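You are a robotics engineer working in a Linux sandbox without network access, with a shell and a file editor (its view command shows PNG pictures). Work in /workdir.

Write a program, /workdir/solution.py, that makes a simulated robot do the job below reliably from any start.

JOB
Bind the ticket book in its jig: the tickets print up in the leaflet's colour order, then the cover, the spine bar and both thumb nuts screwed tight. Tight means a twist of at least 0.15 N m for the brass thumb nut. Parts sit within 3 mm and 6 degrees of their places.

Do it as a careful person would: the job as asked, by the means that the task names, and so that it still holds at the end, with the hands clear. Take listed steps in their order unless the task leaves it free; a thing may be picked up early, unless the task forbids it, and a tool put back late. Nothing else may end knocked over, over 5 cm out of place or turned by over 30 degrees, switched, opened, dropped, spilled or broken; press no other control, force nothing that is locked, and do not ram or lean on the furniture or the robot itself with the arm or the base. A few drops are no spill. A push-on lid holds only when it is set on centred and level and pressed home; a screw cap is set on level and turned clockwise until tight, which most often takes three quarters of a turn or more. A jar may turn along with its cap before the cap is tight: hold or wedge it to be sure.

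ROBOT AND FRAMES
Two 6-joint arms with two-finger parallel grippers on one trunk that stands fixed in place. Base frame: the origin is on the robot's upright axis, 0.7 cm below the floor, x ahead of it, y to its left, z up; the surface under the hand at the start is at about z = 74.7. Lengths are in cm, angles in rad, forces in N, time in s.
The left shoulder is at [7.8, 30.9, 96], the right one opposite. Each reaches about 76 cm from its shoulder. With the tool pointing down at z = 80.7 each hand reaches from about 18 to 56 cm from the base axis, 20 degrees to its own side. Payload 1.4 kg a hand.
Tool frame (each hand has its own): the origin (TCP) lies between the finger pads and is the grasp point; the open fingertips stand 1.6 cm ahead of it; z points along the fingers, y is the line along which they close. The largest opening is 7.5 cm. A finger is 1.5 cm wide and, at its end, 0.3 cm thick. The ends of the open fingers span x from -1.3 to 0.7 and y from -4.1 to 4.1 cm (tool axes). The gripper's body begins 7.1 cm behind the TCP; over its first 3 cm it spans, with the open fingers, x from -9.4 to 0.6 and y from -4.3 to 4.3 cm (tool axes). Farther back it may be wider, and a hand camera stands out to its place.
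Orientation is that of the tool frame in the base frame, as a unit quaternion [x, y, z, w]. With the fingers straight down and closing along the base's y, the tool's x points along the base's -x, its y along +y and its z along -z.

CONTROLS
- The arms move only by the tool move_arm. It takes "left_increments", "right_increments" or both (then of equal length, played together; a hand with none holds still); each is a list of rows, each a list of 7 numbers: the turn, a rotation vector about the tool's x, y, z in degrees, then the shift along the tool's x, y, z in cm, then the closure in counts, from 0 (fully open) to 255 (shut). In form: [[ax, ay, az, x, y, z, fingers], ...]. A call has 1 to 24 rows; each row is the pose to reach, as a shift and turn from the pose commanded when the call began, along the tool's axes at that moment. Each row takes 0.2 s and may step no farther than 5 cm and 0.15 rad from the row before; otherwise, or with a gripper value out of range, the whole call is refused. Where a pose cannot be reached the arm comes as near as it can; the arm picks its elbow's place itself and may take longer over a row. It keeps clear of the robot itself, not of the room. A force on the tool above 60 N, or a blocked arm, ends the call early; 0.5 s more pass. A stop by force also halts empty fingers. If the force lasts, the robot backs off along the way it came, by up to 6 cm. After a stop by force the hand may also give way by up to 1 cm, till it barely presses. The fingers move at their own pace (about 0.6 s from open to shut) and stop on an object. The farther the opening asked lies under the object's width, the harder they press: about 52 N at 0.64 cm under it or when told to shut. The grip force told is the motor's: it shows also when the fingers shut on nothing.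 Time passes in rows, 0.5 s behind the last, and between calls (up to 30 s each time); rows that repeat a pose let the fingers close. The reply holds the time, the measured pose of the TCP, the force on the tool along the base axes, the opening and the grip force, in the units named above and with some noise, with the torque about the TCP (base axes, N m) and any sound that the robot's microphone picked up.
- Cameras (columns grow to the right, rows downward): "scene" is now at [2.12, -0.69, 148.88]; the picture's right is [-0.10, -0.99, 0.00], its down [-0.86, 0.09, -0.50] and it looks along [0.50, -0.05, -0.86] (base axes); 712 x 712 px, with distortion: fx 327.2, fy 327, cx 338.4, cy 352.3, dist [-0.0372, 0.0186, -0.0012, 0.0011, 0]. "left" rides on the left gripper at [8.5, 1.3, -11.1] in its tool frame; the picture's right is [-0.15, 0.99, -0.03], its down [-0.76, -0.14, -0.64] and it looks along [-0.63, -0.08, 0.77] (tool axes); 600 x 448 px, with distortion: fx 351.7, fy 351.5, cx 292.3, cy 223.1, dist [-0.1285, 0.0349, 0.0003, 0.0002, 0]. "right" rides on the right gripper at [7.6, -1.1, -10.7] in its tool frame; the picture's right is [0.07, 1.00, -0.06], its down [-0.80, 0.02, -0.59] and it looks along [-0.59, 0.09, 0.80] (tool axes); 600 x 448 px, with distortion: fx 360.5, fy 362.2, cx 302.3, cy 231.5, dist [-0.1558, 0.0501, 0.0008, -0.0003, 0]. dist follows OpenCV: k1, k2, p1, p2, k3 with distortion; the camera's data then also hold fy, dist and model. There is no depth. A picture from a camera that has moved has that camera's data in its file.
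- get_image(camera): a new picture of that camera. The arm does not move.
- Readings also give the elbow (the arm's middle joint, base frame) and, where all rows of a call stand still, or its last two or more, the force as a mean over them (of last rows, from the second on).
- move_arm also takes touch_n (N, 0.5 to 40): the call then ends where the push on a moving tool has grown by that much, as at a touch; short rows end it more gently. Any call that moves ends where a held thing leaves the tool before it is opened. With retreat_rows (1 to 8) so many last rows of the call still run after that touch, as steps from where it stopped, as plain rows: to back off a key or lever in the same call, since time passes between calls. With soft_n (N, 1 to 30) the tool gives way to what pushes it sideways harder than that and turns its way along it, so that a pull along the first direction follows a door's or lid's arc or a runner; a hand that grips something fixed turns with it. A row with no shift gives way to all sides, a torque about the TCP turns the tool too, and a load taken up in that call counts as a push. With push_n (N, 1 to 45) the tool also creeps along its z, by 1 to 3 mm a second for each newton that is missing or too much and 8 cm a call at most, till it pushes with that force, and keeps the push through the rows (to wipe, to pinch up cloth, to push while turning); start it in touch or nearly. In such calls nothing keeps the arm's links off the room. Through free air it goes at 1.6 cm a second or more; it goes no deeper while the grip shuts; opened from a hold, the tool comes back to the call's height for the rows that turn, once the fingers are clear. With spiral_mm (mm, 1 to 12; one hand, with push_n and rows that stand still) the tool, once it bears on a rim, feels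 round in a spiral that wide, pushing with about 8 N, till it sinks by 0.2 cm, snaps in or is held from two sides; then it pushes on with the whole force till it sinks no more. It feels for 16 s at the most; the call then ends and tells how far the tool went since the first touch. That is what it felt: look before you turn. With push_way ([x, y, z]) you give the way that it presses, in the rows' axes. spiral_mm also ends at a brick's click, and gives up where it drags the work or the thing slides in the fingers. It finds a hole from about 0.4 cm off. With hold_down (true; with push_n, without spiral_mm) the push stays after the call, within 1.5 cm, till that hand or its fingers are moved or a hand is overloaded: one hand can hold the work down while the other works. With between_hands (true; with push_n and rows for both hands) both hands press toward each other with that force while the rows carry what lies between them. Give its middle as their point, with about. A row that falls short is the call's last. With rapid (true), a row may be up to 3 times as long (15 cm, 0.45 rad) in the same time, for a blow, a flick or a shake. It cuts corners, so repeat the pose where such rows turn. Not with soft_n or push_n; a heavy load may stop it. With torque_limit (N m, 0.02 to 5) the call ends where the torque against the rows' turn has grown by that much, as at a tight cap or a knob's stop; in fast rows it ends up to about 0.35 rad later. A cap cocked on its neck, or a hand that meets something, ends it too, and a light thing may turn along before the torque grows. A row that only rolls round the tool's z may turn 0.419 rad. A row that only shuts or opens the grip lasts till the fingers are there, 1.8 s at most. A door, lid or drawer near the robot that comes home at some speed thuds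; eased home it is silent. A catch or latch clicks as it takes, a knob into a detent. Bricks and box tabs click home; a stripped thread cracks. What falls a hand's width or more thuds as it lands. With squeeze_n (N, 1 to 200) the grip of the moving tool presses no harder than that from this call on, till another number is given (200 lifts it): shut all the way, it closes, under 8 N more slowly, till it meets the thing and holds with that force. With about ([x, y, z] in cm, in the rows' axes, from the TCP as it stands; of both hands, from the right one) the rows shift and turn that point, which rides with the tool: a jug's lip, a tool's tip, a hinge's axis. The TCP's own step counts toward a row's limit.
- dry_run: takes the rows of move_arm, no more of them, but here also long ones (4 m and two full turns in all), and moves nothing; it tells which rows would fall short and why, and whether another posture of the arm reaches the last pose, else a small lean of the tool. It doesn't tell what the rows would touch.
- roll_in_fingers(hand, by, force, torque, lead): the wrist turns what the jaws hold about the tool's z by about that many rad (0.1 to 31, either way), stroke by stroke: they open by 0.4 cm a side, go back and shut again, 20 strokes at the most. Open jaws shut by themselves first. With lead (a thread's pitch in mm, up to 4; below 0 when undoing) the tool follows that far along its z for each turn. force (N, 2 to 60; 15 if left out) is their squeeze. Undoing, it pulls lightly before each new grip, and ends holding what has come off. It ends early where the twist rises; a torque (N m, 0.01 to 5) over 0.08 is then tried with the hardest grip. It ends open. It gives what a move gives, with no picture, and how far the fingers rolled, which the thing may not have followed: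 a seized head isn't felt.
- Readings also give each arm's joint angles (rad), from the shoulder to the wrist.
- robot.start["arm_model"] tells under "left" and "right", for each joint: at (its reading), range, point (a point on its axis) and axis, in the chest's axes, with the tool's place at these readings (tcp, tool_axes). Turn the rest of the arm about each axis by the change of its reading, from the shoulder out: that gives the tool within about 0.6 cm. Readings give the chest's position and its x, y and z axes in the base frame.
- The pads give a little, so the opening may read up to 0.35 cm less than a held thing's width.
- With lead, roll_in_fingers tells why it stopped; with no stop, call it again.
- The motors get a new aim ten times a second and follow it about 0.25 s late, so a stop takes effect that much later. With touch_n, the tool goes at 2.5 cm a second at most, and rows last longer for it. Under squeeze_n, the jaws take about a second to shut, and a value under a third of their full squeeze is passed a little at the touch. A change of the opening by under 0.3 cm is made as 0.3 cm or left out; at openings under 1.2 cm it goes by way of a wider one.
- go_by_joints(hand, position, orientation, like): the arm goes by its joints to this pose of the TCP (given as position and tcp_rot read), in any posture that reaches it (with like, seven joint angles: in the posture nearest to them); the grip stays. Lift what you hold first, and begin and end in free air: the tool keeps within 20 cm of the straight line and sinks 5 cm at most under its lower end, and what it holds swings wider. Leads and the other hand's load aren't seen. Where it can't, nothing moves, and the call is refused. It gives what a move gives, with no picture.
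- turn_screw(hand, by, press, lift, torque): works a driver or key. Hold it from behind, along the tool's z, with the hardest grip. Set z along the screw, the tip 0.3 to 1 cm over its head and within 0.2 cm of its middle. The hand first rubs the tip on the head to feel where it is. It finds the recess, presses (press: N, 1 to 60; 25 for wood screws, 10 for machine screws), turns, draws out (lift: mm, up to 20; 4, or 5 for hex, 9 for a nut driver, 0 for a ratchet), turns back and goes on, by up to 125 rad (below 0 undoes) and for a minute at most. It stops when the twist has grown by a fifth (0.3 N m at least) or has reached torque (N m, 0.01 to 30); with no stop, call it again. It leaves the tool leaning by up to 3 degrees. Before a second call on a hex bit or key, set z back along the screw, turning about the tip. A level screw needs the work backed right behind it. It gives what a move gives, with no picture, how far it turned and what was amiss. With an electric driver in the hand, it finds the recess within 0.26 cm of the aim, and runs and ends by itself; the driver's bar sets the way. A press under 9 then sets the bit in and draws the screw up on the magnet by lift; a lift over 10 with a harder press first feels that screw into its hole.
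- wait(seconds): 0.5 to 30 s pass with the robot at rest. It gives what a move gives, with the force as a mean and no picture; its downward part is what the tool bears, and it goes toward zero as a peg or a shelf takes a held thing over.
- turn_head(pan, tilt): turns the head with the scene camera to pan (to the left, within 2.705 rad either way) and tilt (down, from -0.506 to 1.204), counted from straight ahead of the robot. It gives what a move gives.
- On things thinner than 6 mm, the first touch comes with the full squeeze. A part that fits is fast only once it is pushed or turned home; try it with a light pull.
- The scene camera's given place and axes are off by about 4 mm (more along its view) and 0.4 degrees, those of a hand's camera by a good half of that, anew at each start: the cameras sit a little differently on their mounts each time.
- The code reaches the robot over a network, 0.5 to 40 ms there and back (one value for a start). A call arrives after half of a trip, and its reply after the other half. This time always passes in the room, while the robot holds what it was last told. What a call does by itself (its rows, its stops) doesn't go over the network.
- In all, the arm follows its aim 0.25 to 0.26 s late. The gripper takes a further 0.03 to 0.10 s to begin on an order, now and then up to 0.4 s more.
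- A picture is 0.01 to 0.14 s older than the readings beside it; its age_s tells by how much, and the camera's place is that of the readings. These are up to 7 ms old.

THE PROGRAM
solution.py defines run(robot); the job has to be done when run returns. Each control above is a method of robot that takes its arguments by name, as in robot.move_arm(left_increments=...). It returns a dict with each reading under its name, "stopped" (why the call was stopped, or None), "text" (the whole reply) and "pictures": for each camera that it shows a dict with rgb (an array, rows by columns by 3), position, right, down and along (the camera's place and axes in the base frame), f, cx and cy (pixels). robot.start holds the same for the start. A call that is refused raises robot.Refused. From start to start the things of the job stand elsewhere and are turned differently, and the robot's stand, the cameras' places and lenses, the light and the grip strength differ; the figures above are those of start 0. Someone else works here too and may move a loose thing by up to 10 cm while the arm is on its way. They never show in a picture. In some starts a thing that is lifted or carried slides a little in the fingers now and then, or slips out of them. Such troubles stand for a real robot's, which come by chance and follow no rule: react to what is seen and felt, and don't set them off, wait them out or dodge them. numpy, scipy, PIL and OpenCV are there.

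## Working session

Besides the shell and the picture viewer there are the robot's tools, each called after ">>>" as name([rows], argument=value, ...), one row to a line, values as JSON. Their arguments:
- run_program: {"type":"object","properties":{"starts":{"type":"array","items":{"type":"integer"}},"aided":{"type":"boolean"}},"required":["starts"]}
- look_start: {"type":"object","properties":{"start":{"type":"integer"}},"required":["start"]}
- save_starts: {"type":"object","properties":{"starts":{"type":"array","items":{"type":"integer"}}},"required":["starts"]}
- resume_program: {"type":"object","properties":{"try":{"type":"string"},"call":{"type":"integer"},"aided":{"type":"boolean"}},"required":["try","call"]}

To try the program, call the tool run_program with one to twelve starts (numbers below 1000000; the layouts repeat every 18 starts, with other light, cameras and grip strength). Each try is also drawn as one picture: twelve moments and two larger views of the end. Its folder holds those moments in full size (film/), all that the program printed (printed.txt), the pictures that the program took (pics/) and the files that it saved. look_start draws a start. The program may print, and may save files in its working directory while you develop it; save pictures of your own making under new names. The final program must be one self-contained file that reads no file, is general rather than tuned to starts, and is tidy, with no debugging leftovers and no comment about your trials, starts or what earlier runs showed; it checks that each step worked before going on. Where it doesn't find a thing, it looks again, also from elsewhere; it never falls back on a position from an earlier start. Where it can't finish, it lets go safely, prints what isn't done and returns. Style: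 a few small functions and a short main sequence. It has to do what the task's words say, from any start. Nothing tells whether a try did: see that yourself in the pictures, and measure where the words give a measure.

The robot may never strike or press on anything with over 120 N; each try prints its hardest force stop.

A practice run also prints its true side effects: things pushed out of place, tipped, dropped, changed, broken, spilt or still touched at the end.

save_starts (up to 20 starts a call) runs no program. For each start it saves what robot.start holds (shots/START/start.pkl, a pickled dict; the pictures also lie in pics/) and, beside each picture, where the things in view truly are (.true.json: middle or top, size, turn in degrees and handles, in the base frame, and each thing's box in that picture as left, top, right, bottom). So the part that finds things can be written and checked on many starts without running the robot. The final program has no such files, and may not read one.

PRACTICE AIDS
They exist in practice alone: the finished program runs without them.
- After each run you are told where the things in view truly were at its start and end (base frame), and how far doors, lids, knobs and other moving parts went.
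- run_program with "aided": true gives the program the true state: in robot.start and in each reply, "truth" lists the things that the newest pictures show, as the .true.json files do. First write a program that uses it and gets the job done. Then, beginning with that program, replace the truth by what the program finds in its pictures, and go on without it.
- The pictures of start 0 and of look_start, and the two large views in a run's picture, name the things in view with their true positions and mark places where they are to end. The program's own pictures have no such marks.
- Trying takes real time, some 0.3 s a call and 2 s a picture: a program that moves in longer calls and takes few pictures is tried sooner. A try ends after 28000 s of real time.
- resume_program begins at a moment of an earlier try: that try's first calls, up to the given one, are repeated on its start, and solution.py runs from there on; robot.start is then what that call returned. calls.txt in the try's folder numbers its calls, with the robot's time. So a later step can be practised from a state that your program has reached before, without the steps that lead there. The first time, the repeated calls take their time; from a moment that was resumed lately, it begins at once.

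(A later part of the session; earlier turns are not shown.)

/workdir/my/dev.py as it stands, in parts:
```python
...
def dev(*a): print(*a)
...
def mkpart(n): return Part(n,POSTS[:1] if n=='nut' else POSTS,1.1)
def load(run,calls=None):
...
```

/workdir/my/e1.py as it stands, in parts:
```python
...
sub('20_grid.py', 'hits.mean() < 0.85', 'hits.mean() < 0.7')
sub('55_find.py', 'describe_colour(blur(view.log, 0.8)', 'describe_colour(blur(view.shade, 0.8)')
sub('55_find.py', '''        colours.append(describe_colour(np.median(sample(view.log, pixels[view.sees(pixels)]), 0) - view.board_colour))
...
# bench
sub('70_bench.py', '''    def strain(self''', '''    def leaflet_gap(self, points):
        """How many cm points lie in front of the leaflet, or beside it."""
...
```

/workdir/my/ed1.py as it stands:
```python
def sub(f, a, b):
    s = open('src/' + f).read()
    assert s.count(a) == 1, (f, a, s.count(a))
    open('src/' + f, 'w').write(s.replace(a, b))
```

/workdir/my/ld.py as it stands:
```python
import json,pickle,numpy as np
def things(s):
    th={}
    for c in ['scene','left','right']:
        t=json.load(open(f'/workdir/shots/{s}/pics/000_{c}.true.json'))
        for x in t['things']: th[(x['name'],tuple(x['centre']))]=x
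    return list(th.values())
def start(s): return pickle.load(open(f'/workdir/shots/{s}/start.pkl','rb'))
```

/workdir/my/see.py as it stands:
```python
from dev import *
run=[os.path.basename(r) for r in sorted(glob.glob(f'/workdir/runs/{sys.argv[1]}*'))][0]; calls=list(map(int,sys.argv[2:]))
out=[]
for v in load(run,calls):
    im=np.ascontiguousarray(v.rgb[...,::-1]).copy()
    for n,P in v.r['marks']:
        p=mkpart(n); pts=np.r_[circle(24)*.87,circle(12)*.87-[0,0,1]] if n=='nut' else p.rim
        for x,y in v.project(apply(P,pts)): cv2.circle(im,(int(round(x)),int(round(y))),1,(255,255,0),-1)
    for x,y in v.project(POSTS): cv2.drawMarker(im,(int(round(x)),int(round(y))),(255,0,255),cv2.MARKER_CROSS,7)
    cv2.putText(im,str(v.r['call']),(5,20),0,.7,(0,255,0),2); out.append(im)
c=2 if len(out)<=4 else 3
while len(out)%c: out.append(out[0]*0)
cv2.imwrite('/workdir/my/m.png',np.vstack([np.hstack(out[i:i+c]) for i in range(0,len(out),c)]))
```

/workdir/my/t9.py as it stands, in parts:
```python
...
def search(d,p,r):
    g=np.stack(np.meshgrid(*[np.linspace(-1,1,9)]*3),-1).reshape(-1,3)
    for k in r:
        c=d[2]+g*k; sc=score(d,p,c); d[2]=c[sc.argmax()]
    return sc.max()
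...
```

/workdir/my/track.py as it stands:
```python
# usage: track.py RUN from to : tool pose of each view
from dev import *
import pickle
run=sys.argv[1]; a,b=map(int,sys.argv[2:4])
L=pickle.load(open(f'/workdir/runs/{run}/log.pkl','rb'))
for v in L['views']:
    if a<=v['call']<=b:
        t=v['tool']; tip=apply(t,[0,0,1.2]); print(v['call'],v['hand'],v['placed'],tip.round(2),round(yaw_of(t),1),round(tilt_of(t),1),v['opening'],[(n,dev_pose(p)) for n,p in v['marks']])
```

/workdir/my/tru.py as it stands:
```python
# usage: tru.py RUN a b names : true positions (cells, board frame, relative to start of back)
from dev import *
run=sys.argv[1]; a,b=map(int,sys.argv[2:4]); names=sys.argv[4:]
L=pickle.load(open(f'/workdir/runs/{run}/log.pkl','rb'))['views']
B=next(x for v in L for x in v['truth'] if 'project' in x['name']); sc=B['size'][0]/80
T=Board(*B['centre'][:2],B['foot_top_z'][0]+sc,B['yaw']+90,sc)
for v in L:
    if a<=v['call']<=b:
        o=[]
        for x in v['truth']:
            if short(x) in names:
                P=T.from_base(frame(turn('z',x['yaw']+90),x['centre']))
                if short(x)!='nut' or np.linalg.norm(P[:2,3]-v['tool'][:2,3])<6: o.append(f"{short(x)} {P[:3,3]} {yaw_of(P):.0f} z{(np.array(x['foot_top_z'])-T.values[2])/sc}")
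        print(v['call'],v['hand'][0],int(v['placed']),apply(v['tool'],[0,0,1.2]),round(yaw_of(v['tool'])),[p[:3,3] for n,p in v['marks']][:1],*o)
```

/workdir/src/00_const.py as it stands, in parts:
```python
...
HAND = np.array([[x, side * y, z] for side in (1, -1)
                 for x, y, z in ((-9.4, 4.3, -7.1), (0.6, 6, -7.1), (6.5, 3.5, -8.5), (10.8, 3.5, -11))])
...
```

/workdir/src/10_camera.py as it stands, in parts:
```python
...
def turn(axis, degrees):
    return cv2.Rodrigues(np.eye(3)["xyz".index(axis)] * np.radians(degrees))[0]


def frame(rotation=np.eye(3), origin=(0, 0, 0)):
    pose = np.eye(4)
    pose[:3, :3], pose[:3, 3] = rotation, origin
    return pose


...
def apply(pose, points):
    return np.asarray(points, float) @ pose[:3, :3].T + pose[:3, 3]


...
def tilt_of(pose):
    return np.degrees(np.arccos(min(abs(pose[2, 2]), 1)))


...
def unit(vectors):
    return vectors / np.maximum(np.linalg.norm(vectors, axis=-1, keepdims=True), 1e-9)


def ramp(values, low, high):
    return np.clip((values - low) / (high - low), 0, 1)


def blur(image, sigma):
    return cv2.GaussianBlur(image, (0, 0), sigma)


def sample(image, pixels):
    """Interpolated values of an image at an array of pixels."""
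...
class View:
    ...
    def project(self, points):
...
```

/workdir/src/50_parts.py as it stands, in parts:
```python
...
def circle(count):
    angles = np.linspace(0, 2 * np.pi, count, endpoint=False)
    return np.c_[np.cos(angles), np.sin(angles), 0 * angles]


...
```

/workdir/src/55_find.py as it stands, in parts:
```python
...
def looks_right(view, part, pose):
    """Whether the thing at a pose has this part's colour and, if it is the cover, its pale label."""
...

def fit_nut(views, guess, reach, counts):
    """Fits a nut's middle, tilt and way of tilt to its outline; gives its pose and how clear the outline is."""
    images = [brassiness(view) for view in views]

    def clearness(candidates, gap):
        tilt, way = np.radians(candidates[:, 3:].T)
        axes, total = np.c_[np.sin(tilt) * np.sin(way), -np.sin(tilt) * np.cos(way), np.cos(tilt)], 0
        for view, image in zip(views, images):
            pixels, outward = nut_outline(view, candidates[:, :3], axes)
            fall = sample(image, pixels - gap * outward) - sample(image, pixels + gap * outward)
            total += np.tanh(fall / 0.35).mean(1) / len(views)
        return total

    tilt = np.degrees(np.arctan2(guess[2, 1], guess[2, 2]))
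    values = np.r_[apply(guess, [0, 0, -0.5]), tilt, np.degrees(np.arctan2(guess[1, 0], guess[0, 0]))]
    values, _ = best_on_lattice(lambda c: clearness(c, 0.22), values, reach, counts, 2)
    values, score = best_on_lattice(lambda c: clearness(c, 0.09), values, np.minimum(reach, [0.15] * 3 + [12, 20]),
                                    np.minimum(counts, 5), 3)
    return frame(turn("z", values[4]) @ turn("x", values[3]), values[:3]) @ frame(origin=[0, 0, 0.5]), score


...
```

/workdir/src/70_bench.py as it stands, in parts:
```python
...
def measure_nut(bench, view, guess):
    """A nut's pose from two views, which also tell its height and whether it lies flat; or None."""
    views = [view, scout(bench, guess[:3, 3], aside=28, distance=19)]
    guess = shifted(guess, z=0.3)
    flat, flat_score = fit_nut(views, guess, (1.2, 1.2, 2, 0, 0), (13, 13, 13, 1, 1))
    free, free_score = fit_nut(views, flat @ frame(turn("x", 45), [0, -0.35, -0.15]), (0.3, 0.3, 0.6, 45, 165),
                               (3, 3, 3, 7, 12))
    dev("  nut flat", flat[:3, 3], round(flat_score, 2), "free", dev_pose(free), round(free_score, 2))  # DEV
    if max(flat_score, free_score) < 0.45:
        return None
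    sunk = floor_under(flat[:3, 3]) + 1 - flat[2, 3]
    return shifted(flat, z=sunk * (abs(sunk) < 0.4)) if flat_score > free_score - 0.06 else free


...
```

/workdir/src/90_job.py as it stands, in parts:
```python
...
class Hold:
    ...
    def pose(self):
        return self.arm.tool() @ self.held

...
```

```bash
cd /workdir/my; python3 tru.py 025_start13 1170 1225 nut back board| sed 's/array//' | cut -c1-200; python3 tru.py 025_start13 935 975 nut back board| sed 's/array//' | cut -c1-200 | head -5; cd ..; for s in 13 1 3 5 10 12 14 15 18; do echo s$s; grep -E "turned|stopped in.*torque" runs/025_start$s/dev.txt | grep -B1 -A2 "stopped" | sed -E 's/stopped in (row [0-9]+).*one/\1/; s/tilt [0-9.]+//' | cut -c1-110 | head -9; done
```

```text
1176 r 1 [6.94 3.87 5.5 ] 121 [] nut [6.88 3.59 3.94] -127 z[3.44 4.45] back [4.98 0.   2.43] -0 z[0.72 4.15] board [0.   0.   0.21] -0 z[-1.    1.42]
1190 r 1 [6.91 3.79 5.31] 120 [] nut [6.88 3.59 3.94] 69 z[3.44 4.45] back [4.98 0.   2.43] -0 z[0.72 4.15] board [0.   0.   0.21] -0 z[-1.    1.42]
1203 r 0 [6.71 4.08 5.53] 121 [] nut [6.65 2.95 4.65] -21 z[4.15 5.15] back [2.72 1.86 3.14] -48 z[1.42 4.85] board [-2.06  6.86  0.21] -46 z[-1.    1.42]
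1221 r 0 [6.66 3.87 5.13] 121 [] nut [5.96 8.56 4.85] 10 z[4.25 5.46] nut [5.32 1.36 4.45] -159 z[3.84 5.05] back [7.64 4.8  3.24] 175 z[1.12 5.46] board [-2.06  6.86  0.21] -46 z[-1.    1.42]
938 r 1 [ 7.01 -3.92  5.11] 113 [] nut [ 6.84 -3.53  3.94] 45 z[3.44 4.45] back [4.98 0.   2.43] -0 z[0.72 4.15] board [0.   0.   0.21] -0 z[-1.    1.42]
946 r 1 [ 7.08 -3.87  5.19] 113 [] nut [ 6.84 -3.53  3.94] -119 z[3.44 4.45] back [4.98 0.   2.43] -0 z[0.72 4.15] board [0.   0.   0.21] -0 z[-1.    1.42]
956 r 1 [ 7.14 -3.67  5.15] 113 [] nut [ 6.95 -3.62  3.94] -161 z[3.44 4.45] back [4.98 0.   2.43] -0 z[0.72 4.15] board [0.   0.   0.21] -0 z[-1.    1.42]
972 r 1 [-6.33 -8.44  7.91] 38 [] nut [-7.3  -8.42  0.41] -37 z[0.01 0.92] board [0.   0.   0.21] -0 z[-1.    1.42] back [4.98 0.   2.43] -0 z[0.72 4.15]
975 r 1 [ -5.42 -10.85   7.  ] 37 [] nut [-7.3  -8.42  0.41] -37 z[0.01 0.92] board [0.   0.   0.21] -0 z[-1.    1.42] back [4.98 0.   2.43] -0 z[0.72 4.15]
s13
[942]   turned (7.08 -3.84 4.74 yaw -139.8 ) 1.57 [0.1, -0.2, 0.0] 0.14
[950] stopped row 7 [-0.2, 0.6, 0.0] [0.04, 0.07, -0.08]
[951]   turned (7.01 -3.70 4.64 yaw -18.8 ) 1.68 [1.2, -1.3, -0.2] -0.08
[961]   turned (6.94 -3.61 4.61 yaw 19.1 ) 1.68 [-0.3, 0.9, 0.0] 0.41
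--
[1186]   turned (6.77 3.69 4.62 yaw -133.4 ) 1.54 [-6.7, -5.3, -0.3] 0.1
[1197] stopped row 7 [-5.8, -3.3, -2.2] [0.04, -0.04, -0.1]
[1198]   turned (6.63 3.60 4.63 yaw -11.5 ) 1.68 [1.7, 0.3, 0.0] -0.1
[1215]   turned (6.80 3.65 4.62 yaw 23.7 ) 1.65 [3.6, 1.7, 1.2] 0.04
s1
[626]   turned (7.00 -3.76 4.51 yaw -137.0 ) 1.62 [3.6, 2.0, 0.6] 0.05
[633] stopped row 14 [0.1, 0.5, 0.5] [-0.1, -0.06, -0.06]
[634]   turned (7.10 -3.56 4.60 yaw -64.0 ) 1.52 [-0.4, 0.1, 0.4] -0.06
[643]   turned (6.85 -3.62 4.62 yaw 22.6 ) 1.53 [0.0, 0.6, 0.1] 0.4
s3
[998]   turned (6.98 -3.52 4.65 yaw -161.4 ) 1.5 [-11.0, 3.7, -1.4] 0.21
[1006] stopped row 6 [-3.8, 2.2, 0.2] [0.01, 0.02, -0.07]
[1007]   turned (7.10 -3.63 4.51 yaw -108.7 ) 1.5 [-0.7, -0.5, -0.5] -0.07
[1018]   turned (6.92 -3.54 4.55 yaw -77.6 ) 1.57 [0.9, 1.2, -0.2] 0.36
--
[1225]   turned (6.98 3.77 4.69 yaw -170.6 ) 1.47 [-9.0, 1.6, -0.4] 0.13
[1236] stopped row 8 [-0.7, 0.7, 0.6] [0.03, -0.08, -0.24]
[1237]   turned (7.13 3.58 4.41 yaw -103.6 ) 1.57 [-0.6, 0.5, 0.5] -0.24
[1249]   turned (7.12 3.67 4.61 yaw -57.1 ) 1.53 [5.8, -6.8, 2.0] 0.37
s5
[804]   turned (6.96 3.48 4.58 yaw -137.3 ) 1.63 [5.5, 1.1, 1.7] 0.19
[814] stopped row 4 [6.4, 5.9, 3.1] [-0.17, 0.07, -0.39]
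[815]   turned (7.01 3.72 4.62 yaw 11.2 ) 1.61 [-2.3, -2.1, 0.2] -0.39
[829]   turned (6.96 3.60 4.63 yaw 21.6 ) 1.66 [-0.8, 0.4, 0.0] 0.36
s10
[664]   turned (6.79 -3.88 4.58 yaw 156.2 ) 1.44 [-0.3, -2.0, 0.8] 0.15
[671] stopped row 10 [2.5, 0.3, 0.6] [-0.05, -0.01, -0.23]
[672]   turned (7.21 -3.81 4.67 yaw -100.9 ) 1.44 [-1.2, 0.7, -0.3] -0.23
[680]   turned (6.89 -3.61 4.65 yaw -46.5 ) 1.52 [-3.2, 0.5, 0.2] 0.1
[681] stopped row 4 [4.4, -1.2, 1.2] [0.04, 0.06, -0.13]
[682]   turned (7.15 -3.62 4.64 yaw -59.6 ) 1.44 [-0.9, 1.0, 1.1] -0.13
[690]   turned (6.86 -3.64 4.66 yaw -46.1 ) 1.52 [-2.5, 0.3, 0.1] 0.17
[691] stopped row 5 [5.6, -2.4, 2.1] [0.08, 0.04, -0.07]
[692]   turned (7.14 -3.64 4.60 yaw -63.0 ) 1.44 [0.2, 0.3, 1.7] -0.07
s12
[615]   turned (6.76 -3.70 4.64 yaw 157.1 ) 1.54 [0.7, -0.3, 0.6] 0.08
[622] stopped row 23 [-2.9, 3.0, 0.0] [-0.1, 0.08, -0.16]
[623]   turned (6.75 -3.68 4.63 yaw 162.8 ) 1.44 [-0.3, -0.2, -0.3] -0.16
[632]   turned (6.83 -3.59 4.64 yaw -43.2 ) 1.54 [-0.1, 0.2, 0.0] 0.37
--
[776]   turned (6.77 3.55 4.62 yaw 165.1 ) 1.47 [0.4, -1.2, 0.3] 0.02
[783] stopped row 20 [-0.7, 1.9, 0.4] [0.01, 0.01, -0.06]
[784]   turned (6.72 3.38 4.68 yaw -170.0 ) 1.5 [0.4, -0.7, -0.3] -0.06
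[793]   turned (6.88 3.50 4.59 yaw -35.2 ) 1.5 [-0.5, 0.0, 1.3] 0.42
s14
[704]   turned (6.76 -3.83 4.63 yaw 155.0 ) 1.47 [-7.3, 4.2, 0.3] 0.04
[712] stopped row 15 [-0.2, 0.3, 1.1] [0.01, 0.01, -0.19]
[713]   turned (6.83 -3.88 4.59 yaw -143.1 ) 1.56 [-0.1, 0.3, -0.1] -0.19
[726]   turned (6.90 -3.60 4.61 yaw -45.8 ) 1.5 [-0.7, -0.5, 0.9] 0.39
--
[905]   turned (6.90 3.49 4.63 yaw 162.0 ) 1.54 [3.4, -2.2, 0.5] 0.07
[912] stopped row 19 [-1.2, 0.6, 1.6] [-0.03, 0.07, -0.09]
[913]   turned (6.74 3.42 4.62 yaw -164.6 ) 1.47 [-0.3, 0.1, 0.4] -0.09
[922]   turned (6.84 3.55 4.62 yaw -38.1 ) 1.5 [0.3, -0.5, -0.2] 0.41
s15
[682]   turned (7.08 -3.51 4.67 yaw 166.7 ) 1.55 [-8.9, 4.2, -0.1] 0.08
[690] stopped row 17 [4.0, -1.5, 0.6] [0.01, 0.03, -0.19]
[691]   turned (6.63 -3.85 4.60 yaw -164.9 ) 1.59 [0.7, 0.1, -0.3] -0.19
[702]   turned (6.68 -3.72 4.58 yaw -50.1 ) 1.52 [4.9, -5.5, 1.7] 0.21
[703] stopped row 3 [-7.5, 7.4, -1.7] [-0.11, -0.06, -0.26]
[704]   turned (6.48 -3.84 4.87 yaw -53.3 ) 1.52 [2.8, -2.6, -0.2] -0.26
[715]   turned (6.72 -3.66 4.57 yaw -50.0 ) 1.55 [3.8, -4.2, 2.9] 0.27
[716] stopped row 4 [-6.4, 7.4, -1.5] [-0.06, -0.03, -0.31]
[717]   turned (6.45 -3.91 4.82 yaw -55.0 ) 1.55 [2.8, -1.9, -0.5] -0.31
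s18
[630]   turned (6.79 -3.74 4.51 yaw -144.9 ) 1.53 [2.0, 0.0, 0.4] 0.11
[637] stopped row 9 [0.5, 1.7, -0.1] [0.01, 0.02, -0.08]
[638]   turned (6.90 -3.69 4.62 yaw -34.8 ) 1.46 [-0.8, -0.6, -1.2] -0.08
[646]   turned (6.79 -3.63 4.63 yaw 12.6 ) 1.43 [-5.4, -3.9, -0.3] 0.19
[647] stopped row 5 [2.5, 1.2, 0.6] [-0.06, 0.0, -0.04]
[648]   turned (6.94 -3.56 4.66 yaw -4.0 ) 1.46 [-0.1, -0.1, 0.3] -0.04
[656]   turned (6.80 -3.67 4.64 yaw 12.6 ) 1.51 [-3.0, -4.0, 1.0] 0.18
[657] stopped row 7 [6.6, 4.0, 2.6] [-0.01, -0.02, -0.03]
[658]   turned (6.88 -3.61 4.62 yaw -18.7 ) 1.46 [-3.9, -2.8, -0.2] -0.03
```

```bash
cd /workdir/my; sed -n '1190,1206p' ../runs/025_start13/calls.txt | cut -c1-200; sed -n '950,957p' ../runs/025_start13/calls.txt | cut -c1-200;  python3 track.py 025_start13 1190 1204; python3 see.py 025_start13 1190 1203
```

```text
1190 1557.3 s get_image
1191 1558.8 s move_arm
1192 1559.7 s move_arm
1193 1560.5 s go_by_joints
1194 1561.4 s move_arm
1195 1562.8 s move_arm
1196 1564.1 s move_arm
1197 1566.9 s move_arm
1198 1567.7 s go_by_joints
1199 1568.4 s move_arm
1200 1569.8 s move_arm
1201 1575.3 s move_arm
1202 1578.5 s move_arm
1203 1578.5 s get_image
1204 1580.2 s move_arm
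1205 1581.5 s move_arm
1206 1582.3 s go_by_joints
950 1182.3 s move_arm
951 1183.1 s go_by_joints
952 1183.8 s move_arm
953 1185.2 s move_arm
954 1190.5 s move_arm
955 1193.8 s move_arm
956 1193.9 s get_image
957 1195.4 s move_arm
1190 right True [6.91 3.79 5.31] 120.4 23.6 3.56 []
1203 right False [6.71 4.08 5.53] 120.6 24.4 3.58 []
```

View /workdir/my/m.png

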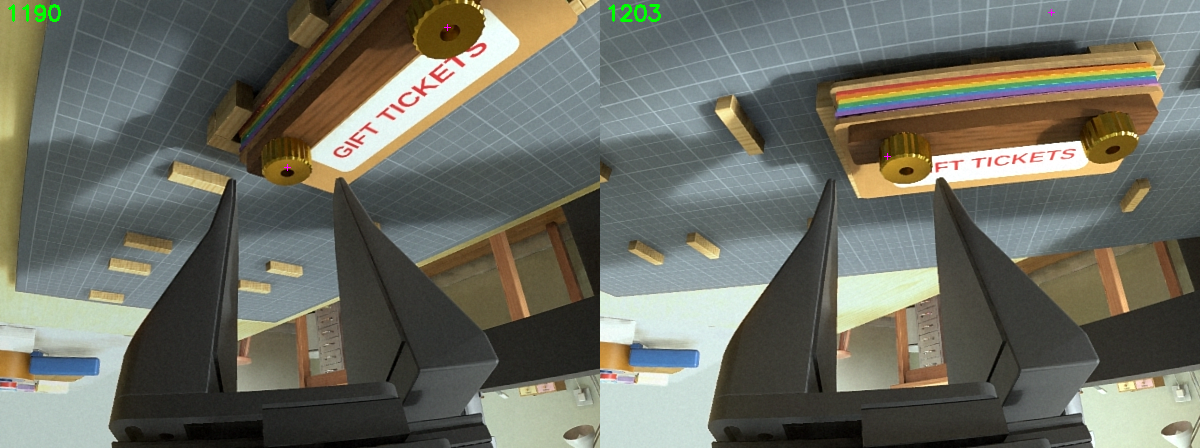

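```bash
cd /workdir/my; python3 see.py 025_start11 895 908; python3 - <<'EOF'
from dev import *
np.set_printoptions(precision=1,suppress=True,linewidth=200)
L=pickle.load(open('/workdir/runs/025_start11/log.pkl','rb'))
V={v['call']:v for v in L['views']}
q0=V[908]['q']
print(q0.round(2).tolist()); print(apply(V[908]['tool'],np.r_[HAND,[[0.6,4.3,-7.1],[.6,-4.3,-7.1]]]/.98).round(1).tolist())
for k in L['kicks']:
    if k[0]=='right' and abs(k[4]-q0).max()<.15: print(k[1]*1000,k[3]*1000)
EOF
```

```text
[0.54, 1.32, -0.84, -0.95, -0.34, 1.82]
[[3.0, 9.2, 3.1], [8.1, 0.9, 6.7], [12.5, -1.3, 11.2], [13.7, -4.2, 15.2], [8.2, 15.6, 6.1], [15.4, 9.8, 10.9], [16.7, 3.9, 13.7], [18.0, 0.9, 17.6], [9.1, 2.2, 7.3], [14.4, 8.5, 10.3]]
[ 0.   0.   8.  -9.9 10.7  8.8] [-0.8  0.8  0.3 -2.7  0.8 10.8]
[ 0.   0.   0.   4.3 15.3 -0. ] [-0.5  0.1 -0.1 -0.4  2.  -0.7]
[ 0.   0.   0.   3.9 14.5 -0. ] [-0.1 -0.   0.1  0.1 -0.   0. ]
[ 0.   0.   0.   3.8 14.8 -0. ] [-0.1  0.5 -1.4  0.5 -0.   0. ]
[ 0.   0.   0.   4.5 15.1 -0. ] [-0.5  0.7 -2.   1.4  1.8 -0.8]
[ 0.   0.   0.   4.2 15.3 -0. ] [-0.5  0.2 -0.1 -0.2  0.1  0.2]
[ 0.   0.   0.   3.9 16.2 -0. ] [-0.2 -0.5  0.1  0.6  1.7 -0. ]
[  0.    0.    8.7 -10.8   4.9  -0. ] [ 1.5 -0.1  1.6 -4.4 -1.6  0.5]
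[ 0.   0.   9.  -8.9  0.  -6.6] [  0.2  -0.7   5.5 -11.1  -5.1  -6.8]
[0.  0.  5.  0.  6.7 0. ] [ 1.3  0.3 -0.2 -0.3 -0.1 -0.3]
[-5.4  0.   0.   9.3 19.1  0. ] [-4.6 -0.6 -1.   3.   6.7  1.4]
[ 0.   0.   0.   9.8 11.8  0. ] [ 1.7  1.  -1.6  0.3 -0.1 -1.3]
[0.  0.  5.9 0.  3.8 0. ] [ 1.   0.2  0.7 -1.2 -0.4 -0.4]
[ 0.   0.   6.4 -0.   0.  -0. ] [-0.  -0.9  1.3  0.5 -0.5  0.1]
[ 0.   0.   7.2 -2.8  0.  -0. ] [-0.3  1.8 -4.1  1.2  0.4  0.1]
[0.  9.6 0.  0.  0.  0. ] [-0.7 -1.9  4.1 -2.3 -2.2 -0.5]
[0.  9.6 0.  0.  0.  0. ] [-0.   1.4 -1.3  0.6  0.5 -0.2]
```

View /workdir/my/m.png

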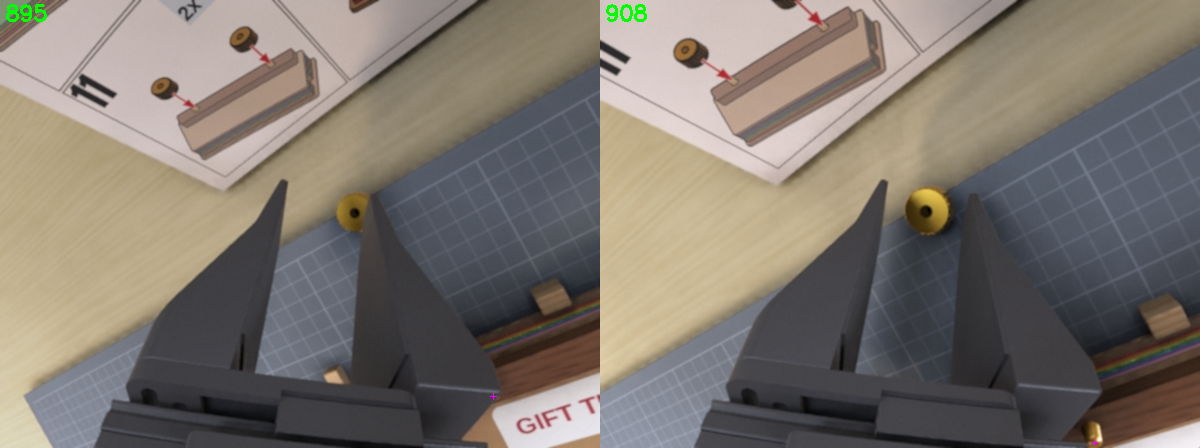

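```bash
cd /workdir; grep -h "seated?" runs/02[35]_*/dev.txt | python3 -c "
import sys,re,collections
d=collections.defaultdict(list)
for l in sys.stdin:
    m=re.search(r'\) ([0-9.]+) home \(\S+ \S+ (\S+)',l); d[m[2]].append(float(m[1]))
for k in sorted(d): print(k,len(d[k]),sorted(d[k])[:16])"
cat > my/e3.py <<'EOF'
from ed1 import sub
sub('55_find.py', '''def fit_nut(views, guess, reach, counts):
    """Fits a nut's middle, tilt and way of tilt to its outline; gives its pose and how clear the outline is."""
''', '''def hole_darkness(view, centres, axes):
    """For nuts with these middles and axes: how clearly the face that is in view shows a dark hole."""
    facing = axes @ unit(view.pose[:3, 3] - centres[0])
    holes = centres + 0.5 * np.sign(facing)[:, None] * axes
    rings = holes[:, None] + 0.5 * unit(np.cross(axes[:, None], circle(6) @ view.pose[:3, :3].T))
    red = blur(view.log[..., 0], 1.2)
    fall = sample(red, view.project(rings)) - sample(red, view.project(holes))[:, None]
    return np.tanh(fall / 0.5).mean(1) * ramp(abs(facing), 0.15, 0.4)


def fit_nut(views, guess, reach, counts, hole=0.0):
    """Fits a nut's middle, tilt and way of tilt to its outline; gives its pose and how clear the outline is.

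    `hole` is the weight of the hole, which tells a nut on its face from one on its rim."""
''')
sub('55_find.py', '''            total += np.tanh(fall / 0.35).mean(1) / len(views)
        return total
''', '''            total += np.tanh(fall / 0.35).mean(1) + (hole and hole * hole_darkness(view, candidates[:, :3], axes))
        return total / len(views)
''')
sub('70_bench.py', '''(13, 13, 13, 1, 1))
    free, free_score = fit_nut(views, flat @ frame(turn("x", 45), [0, -0.35, -0.15]), (0.3, 0.3, 0.6, 45, 165),
                               (3, 3, 3, 7, 12))''', '''(13, 13, 13, 1, 1), hole=0.25)
    free, free_score = fit_nut(views, flat @ frame(turn("x", 45), [0, -0.35, -0.15]), (0.6, 0.6, 0.75, 45, 165),
                               (7, 7, 7, 5, 12), hole=0.25)''')
sub('70_bench.py', 'free_score) < 0.45', 'free_score) < 0.6')
EOF
PYTHONPATH=my python3 my/e3.py; cd my; cat > t36.py <<'EOF'
from dev import *
import dev as D, re
for d in sorted(glob.glob('/workdir/runs/02[35]_*')):
    run=os.path.basename(d); lines=open(d+'/dev.txt').read().split('\n'); n=0
    if not os.path.exists(d+'/log.pkl'): continue
    calls=[v['call'] for v in pickle.load(open(d+'/log.pkl','rb'))['views']]
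    for a,b in zip(lines,lines[1:]):
        if 'nut flat' in b and 'sighted' in a and n<(5 if run in('025_start1','023_start9','025_start11') else 1):
            n+=1; c=int(b[1:b.index(']')]); V=load(run,calls[calls.index(c)-1:calls.index(c)+1])
            if len(V)<2: continue
            g=frame(origin=list(map(float,re.search(r'\((\S+) (\S+) (\S+)',a).groups())))
            D.scout=lambda *a,**k:V[1]; D.dev=lambda *a:print(run[2:3],run[9:],c,*a[1:],end=' '); t=time.time()
            P=measure_nut(None,V[0],g); print('->',P is not None and round(tilt_of(P)),'| old',*re.findall(r'[\])] (0\.\d+)',b),round(time.time()-t,1))
EOF
python3 t36.py
```

```text
1.30 22 [0.84, 0.85, 0.87, 0.87, 0.88, 0.88, 0.89, 0.89, 0.89, 0.89, 0.89, 0.9, 0.9, 0.9, 0.91, 0.91]
1.50 22 [0.54, 0.65, 0.8, 0.81, 0.83, 0.85, 0.86, 0.86, 0.86, 0.87, 0.88, 0.89, 0.89, 0.89, 0.9, 0.91]
1.70 21 [0.54, 0.85, 0.86, 0.87, 0.87, 0.88, 0.88, 0.89, 0.9, 0.9, 0.91, 0.91, 0.92, 0.92, 0.92, 0.92]
1.90 21 [0.79, 0.8, 0.83, 0.85, 0.85, 0.85, 0.86, 0.86, 0.86, 0.86, 0.87, 0.87, 0.9, 0.9, 0.91, 0.91]
2.10 21 [0.8, 0.84, 0.85, 0.85, 0.88, 0.88, 0.88, 0.89, 0.89, 0.89, 0.89, 0.89, 0.89, 0.9, 0.9, 0.91]
2.30 21 [0.78, 0.86, 0.87, 0.87, 0.88, 0.88, 0.89, 0.9, 0.9, 0.9, 0.9, 0.9, 0.9, 0.9, 0.9, 0.91]
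2.50 21 [0.87, 0.87, 0.88, 0.89, 0.89, 0.9, 0.9, 0.91, 0.91, 0.91, 0.92, 0.92, 0.92, 0.92, 0.92, 0.92]
2.75 21 [0.68, 0.75, 0.75, 0.76, 0.77, 0.78, 0.78, 0.79, 0.79, 0.8, 0.81, 0.81, 0.82, 0.82, 0.82, 0.82]
3.55 29 [0.5, 0.54, 0.55, 0.55, 0.55, 0.56, 0.56, 0.56, 0.56, 0.58, 0.58, 0.59, 0.59, 0.61, 0.61, 0.69]
4.55 30 [0.03, 0.05, 0.05, 0.06, 0.13, 0.13, 0.14, 0.14, 0.15, 0.17, 0.18, 0.21, 0.22, 0.23, 0.28, 0.32]
3 1 381 [15.25 -1.68  1.05] 1.07 free (15.25 -1.70 1.09 yaw 120.2 tilt 3.2) 1.07 -> 0 | old 0.82 0.82 0.7
3 11 517 [-0.2   9.61  1.05] 1.15 free (-0.21 9.58 1.09 yaw -161.8 tilt 0.3) 1.15 -> 0 | old 0.9 0.9 0.6
3 2 448 [-12.78 -37.89   1.11] 1.19 free (-12.82 -37.97 1.03 yaw 163.2 tilt 14.8) 1.19 -> 0 | old 0.94 0.94 0.6
3 4 447 [-12.34  -9.75   1.  ] 1.16 free (-12.36 -9.80 1.02 yaw 0.8 tilt 5.9) 1.16 -> 0 | old 0.91 0.89 0.6
3 5 405 [-11.62  11.34   1.07] 1.06 free (-11.71 11.44 1.15 yaw -151.8 tilt 13.3) 1.07 -> 0 | old 0.81 0.83 0.6
3 6 972 [-11.43 -29.45   1.07] 1.16 free (-11.43 -29.40 1.06 yaw 176.6 tilt 5.0) 1.16 -> 0 | old 0.91 0.91 0.6
3 7 523 [-14.95 -24.16   1.  ] 1.15 free (-14.93 -24.16 0.98 yaw -90.2 tilt 1.9) 1.15 -> 0 | old 0.9 0.89 0.6
3 9 456 [-14.61  -2.73   1.11] 1.07 free (-14.63 -2.78 1.09 yaw -15.0 tilt 6.3) 1.08 -> 0 | old 0.83 0.83 0.6
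3 9 639 [-16.97   4.09   1.1 ] 0.54 free (-17.12 4.14 0.92 yaw -112.5 tilt 24.1) 0.63 -> 24 | old 0.48 0.56 0.6
3 9 649 [2.1  6.21 1.54] 0.34 free (2.13 6.18 1.59 yaw 66.8 tilt 22.5) 0.44 -> False | old 0.31 0.34 0.6
3 9 656 [-18.21  -2.82   0.  ] 0.98 free (-18.21 -2.87 0.04 yaw 175.8 tilt 4.4) 0.98 -> 0 | old 0.73 0.73 0.6
5 1 465 [15.23 -1.72  1.1 ] 1.08 free (15.24 -1.71 1.09 yaw 120.2 tilt 1.6) 1.08 -> 0 | old 0.83 0.83 0.6
5 1 658 [15.69  9.12  1.03] 1.11 free (15.74 9.14 1.01 yaw 120.2 tilt 4.5) 1.12 -> 0 | old 0.86 0.87 0.6
5 1 684 [17.62  8.85  0.33] 0.8 free (17.05 8.87 -0.14 yaw 88.0 tilt 87.3) 1.07 -> 87 | old 0.86 0.86 0.6
5 1 723 [17.82  8.89  0.39] 0.77 free (18.26 9.00 -0.07 yaw 102.5 tilt 86.6) 1.1 -> 87 | old 0.83 0.88 0.6
5 1 761 [18.16  8.94  0.39] 0.78 free (17.65 8.82 -0.14 yaw 102.3 tilt 88.2) 1.1 -> 88 | old 0.82 0.88 0.6
5 10 518 [-10.76 -22.4    1.02] 1.17 free (-10.75 -22.45 1.00 yaw -168.2 tilt 6.0) 1.17 -> 0 | old 0.92 0.92 0.6
5 11 621 [-0.2   9.6   1.07] 1.14 free (-0.22 9.55 1.08 yaw 159.2 tilt 4.2) 1.15 -> 0 | old 0.9 0.9 0.6
5 11 891 [15.75  5.8   0.91] 1.07 free (15.75 5.80 0.92 yaw 131.0 tilt 3.1) 1.07 -> 0 | old 0.84 0.84 0.5
5 11 932 [17.7   6.15  0.19] 0.76 free (17.10 6.12 -0.24 yaw 85.5 tilt 88.5) 1.04 -> 89 | old 0.81 0.85 0.6
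5 11 946 [ 6.32 11.28  1.29] 0.36 free (6.53 11.66 0.66 yaw 176.8 tilt 53.8) 0.39 -> False | old 0.28 0.38 0.5
5 11 961 [  7.65 -35.55   1.63] 0.3 free (8.02 -35.29 0.69 yaw 179.3 tilt 76.4) 0.34 -> False | old 0.22 0.33 0.5
5 12 497 [13.57 11.82  1.05] 1.18 free (13.55 11.85 1.06 yaw -161.8 tilt 4.2) 1.18 -> 0 | old 0.93 0.92 0.6
5 13 748 [-14.31  11.86   1.04] 1.18 free (-14.31 11.90 1.03 yaw -168.2 tilt 3.4) 1.18 -> 0 | old 0.93 0.91 0.5
5 14 526 [-12.46 -13.97   1.16] 1.12 free (-12.51 -14.00 1.18 yaw 128.3 tilt 6.0) 1.13 -> 0 | old 0.87 0.88 0.5
5 15 531 [-13.84  -3.93   1.17] 1.04 free (-13.84 -3.84 1.25 yaw 172.2 tilt 9.8) 1.05 -> 0 | old 0.79 0.81 0.6
5 18 492 [-13.52  23.68   2.7 ] 0.57 free (-13.53 23.75 2.77 yaw -168.2 tilt 7.3) 0.59 -> False | old 0.44 0.46 0.5
5 2 516 [-12.8  -37.89   1.11] 1.19 free (-12.80 -37.98 1.05 yaw 171.8 tilt 13.3) 1.19 -> 0 | old 0.94 0.94 0.5
5 3 773 [-10.86 -25.3    1.06] 1.14 free (-10.88 -25.32 1.06 yaw 148.7 tilt 2.9) 1.14 -> 0 | old 0.9 0.89 0.6
5 5 499 [-11.64  11.36   1.13] 1.07 free (-11.71 11.43 1.14 yaw -130.8 tilt 11.7) 1.08 -> 0 | old 0.82 0.84 0.6
```

```bash
cd /workdir; grep "seated?" runs/02[35]_*/dev.txt | grep -E "home \(6.90 0.00 3.55|\) 0\.[56][0-9]* home \(5" | sed -E 's/runs\/0//; s/\/dev.txt//; s/ home \((\S+) \S+ (\S+).*/ \2/; s/   seated\?//; s/ tilt 0.0//' | paste - - ; cd my; cat > t37.py <<'EOF'
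from dev import *
o={'bar':[],'cover':[]}
for d in sorted(glob.glob('/workdir/runs/02[35]_*')):
    run=os.path.basename(d); lines=[l for l in open(d+'/dev.txt') if 'seated?' in l]
    for n,key in(('cover','home (5.00 0.00 2.75'),('bar','home (6.90 0.00 3.55')):
        l=[l for l in lines if key in l]
        if not l or (n=='bar' and run.endswith('t8')): continue
        V=load(run,[int(l[-1][1:l[-1].index(']')])])
        if V: looks_right(V[0],mkpart(n),V[0].r['marks'][-1][1]); o[n].append(V[0].colours[0])
for n in o: print(n,np.sort(o[n],0).T)
EOF
python3 t37.py
```

```text
23_start1:[374] (6.94 -0.08 3.55 yaw -0.1) 0.73 3.55	23_start11:[510] (6.99 0.10 3.55 yaw -0.0) 0.59 3.55
23_start2:[441] (6.94 -0.11 3.55 yaw -0.0) 0.73 3.55	23_start4:[440] (6.80 -0.23 3.55 yaw -0.0) 0.75 3.55
23_start5:[399] (6.94 -0.10 3.55 yaw 0.0) 0.72 3.55	23_start6:[963] (6.85 -0.27 3.55 yaw 0.1) 0.7 3.55
23_start6:[966] (6.72 0.10 3.55 yaw -0.1) 0.74 3.55	23_start7:[516] (6.93 0.04 3.55 yaw -0.2) 0.56 3.55
23_start9:[445] (6.80 0.16 3.55 yaw -0.0) 0.7 3.55	25_start1:[455] (6.87 -0.06 3.55 yaw 0.1) 0.8 3.55
25_start10:[508] (6.82 0.10 3.55 yaw -0.0) 0.81 3.55	25_start11:[611] (6.87 0.05 3.55 yaw -0.1) 0.61 3.55
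25_start12:[487] (6.81 0.09 3.55 yaw 0.2) 0.75 3.55	25_start13:[170] (5.06 -0.33 1.98 yaw 0.2 tilt 3.6) 0.54 1.50
25_start13:[174] (5.01 -0.03 1.62 yaw 0.1 tilt 0.9) 0.65 1.50	25_start13:[221] (5.03 -0.06 1.88 yaw -0.2 tilt 2.7) 0.54 1.70
25_start13:[738] (6.90 -0.06 3.55 yaw 0.2) 0.69 3.55	25_start14:[516] (6.96 0.09 3.55 yaw -0.2) 0.55 3.55
25_start15:[520] (6.86 -0.17 3.55 yaw 0.0) 0.61 3.55	25_start18:[436] (4.91 -0.12 2.77 yaw -0.2 tilt 1.6) 0.68 2.75
25_start18:[483] (6.92 -0.09 3.55 yaw 0.1) 0.58 3.55	25_start2:[506] (6.83 -0.16 3.55 yaw -0.3) 0.84 3.55
25_start3:[764] (6.84 -0.01 3.55 yaw 0.1) 0.73 3.55	25_start5:[490] (6.89 -0.12 3.55 yaw 0.0) 0.75 3.55
25_start8:[524] (6.45 0.53 3.55 yaw 0.4) 0.56 3.55	25_start8:[547] (6.46 0.50 3.55 yaw 0.5) 0.5 3.55
25_start8:[571] (6.44 0.54 3.55 yaw 0.2) 0.55 3.55	25_start8:[593] (6.46 0.53 3.55 yaw 0.3) 0.54 3.55
25_start8:[615] (6.45 0.53 3.55 yaw 0.4) 0.55 3.55	25_start8:[637] (6.44 0.55 3.55 yaw 0.3) 0.58 3.55
25_start8:[658] (6.45 0.54 3.55 yaw 0.3) 0.56 3.55	25_start8:[681] (6.44 0.54 3.55 yaw 0.3) 0.56 3.55
25_start8:[702] (6.44 0.55 3.55 yaw 0.3) 0.59 3.55	
bar [[17.04 21.66 22.6  22.98 23.12 24.   24.17 24.39 24.81 25.74 26.02 26.17 26.64 27.56 28.03 28.25 29.16 29.52 31.26]
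 [ 0.42  0.43  0.44  0.47  0.48  0.48  0.49  0.5   0.5   0.51  0.53  0.54  0.54  0.56  0.56  0.56  0.59  0.6   0.68]
 [-0.76 -0.58 -0.56 -0.56 -0.54 -0.53 -0.48 -0.48 -0.47 -0.46 -0.44 -0.43 -0.37 -0.36 -0.36 -0.35 -0.35 -0.34 -0.31]]
cover [[29.42 29.98 30.33 30.84 31.37 32.05 32.61 32.65 32.65 32.89 32.92 33.02 34.36 34.4  34.95 35.7  36.36 36.68 37.31 37.83 38.63]
 [ 0.41  0.41  0.42  0.43  0.43  0.44  0.44  0.46  0.47  0.48  0.48  0.48  0.49  0.49  0.49  0.49  0.5   0.51  0.51  0.57  0.6 ]
 [-0.06 -0.01 -0.    0.03  0.04  0.04  0.05  0.07  0.1   0.1   0.13  0.13  0.14  0.15  0.15  0.17  0.18  0.19  0.19  0.2   0.2 ]]
```

```bash
cd /workdir; for d in runs/023_start{4,6,7,9,5} runs/025_start{1,3,5,10,11,12,14,15,18}; do echo -n "${d#runs/}: "; grep -E "turned|stopped in.*torque|STEP 10" $d/dev.txt | python3 -c "
import sys,re
o=[];skip=False
for l in sys.stdin:
    if 'STEP' in l: o.append('|')
    elif 'stopped' in l: o.append('S'+re.search(r'row (\d+)',l)[1]); skip=True
    elif skip: skip=False
    else: o.append(str(round(100*float(l.split()[-1]))))
print(' '.join(o))"; done
```

```text
023_start4: 023_start6: 023_start7: 023_start9: 023_start5: 025_start1: 2 -1 6 7 5 9 9 4 3 9 4 5 6 4 6 5 S14 40 |
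025_start3: 11 10 8 9 11 8 10 10 10 9 10 11 9 10 12 10 8 8 10 8 21 S6 36 | 7 10 7 5 6 5 8 8 7 6 8 4 6 10 11 13 S8 37 34
025_start5: 5 4 5 4 4 10 2 4 7 5 7 5 28 40 | 10 8 3 5 4 2 5 6 3 9 5 4 6 19 S4 36 41
025_start10: 0 6 8 4 2 2 1 6 7 7 5 3 7 9 15 S10 10 S4 17 S5 19 S7 40 | 6 5 11 6 8 6 4 1 5 6 8 6 7 5 16 S10 8 S5 18 S6 28 6 S3 42 37
025_start11: 6 6 5 5 8 2 6 11 7 12 4 6 8 9 7 S11 37 |
025_start12: 10 4 10 5 9 7 5 8 3 9 7 4 8 S23 37 | 4 2 3 6 7 4 8 0 9 11 7 7 2 S20 42 41
025_start14: 6 8 7 8 6 6 5 7 8 3 7 8 2 4 S15 39 | 3 6 8 6 5 9 6 4 6 4 8 5 6 7 S19 41 39
025_start15: 7 7 6 7 7 10 7 9 6 7 7 9 8 S17 21 S3 27 S4 32 S3 36 | 8 12 8 11 3 5 11 9 5 6 8 12 S19 41 40
025_start18: 6 8 8 6 11 5 8 10 7 7 10 11 S9 19 S5 18 S7 32 S3 44 | 7 7 8 7 11 7 7 7 8 6 7 11 S9 5 S4 12 S6 34 39Traceback (most recent call last):
  File "<string>", line 8, in <module>
    else: o.append(str(round(100*float(l.split()[-1]))))
                                 ~~~~~^^^^^^^^^^^^^^^
ValueError: could not convert string to float: '0.06]'
Traceback (most recent call last):
  File "<string>", line 8, in <module>
    else: o.append(str(round(100*float(l.split()[-1]))))
                                 ~~~~~^^^^^^^^^^^^^^^
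ValueError: could not convert string to float: '0.09]'
Traceback (most recent call last):
  File "<string>", line 8, in <module>
    else: o.append(str(round(100*float(l.split()[-1]))))
                                 ~~~~~^^^^^^^^^^^^^^^
ValueError: could not convert string to float: '0.05]'
Traceback (most recent call last):
  File "<string>", line 8, in <module>
    else: o.append(str(round(100*float(l.split()[-1]))))
                                 ~~~~~^^^^^^^^^^^^^^^
ValueError: could not convert string to float: '0.08]'
Traceback (most recent call last):
  File "<string>", line 8, in <module>
    else: o.append(str(round(100*float(l.split()[-1]))))
                                 ~~~~~^^^^^^^^^^^^^^^
ValueError: could not convert string to float: '0.05]'
```

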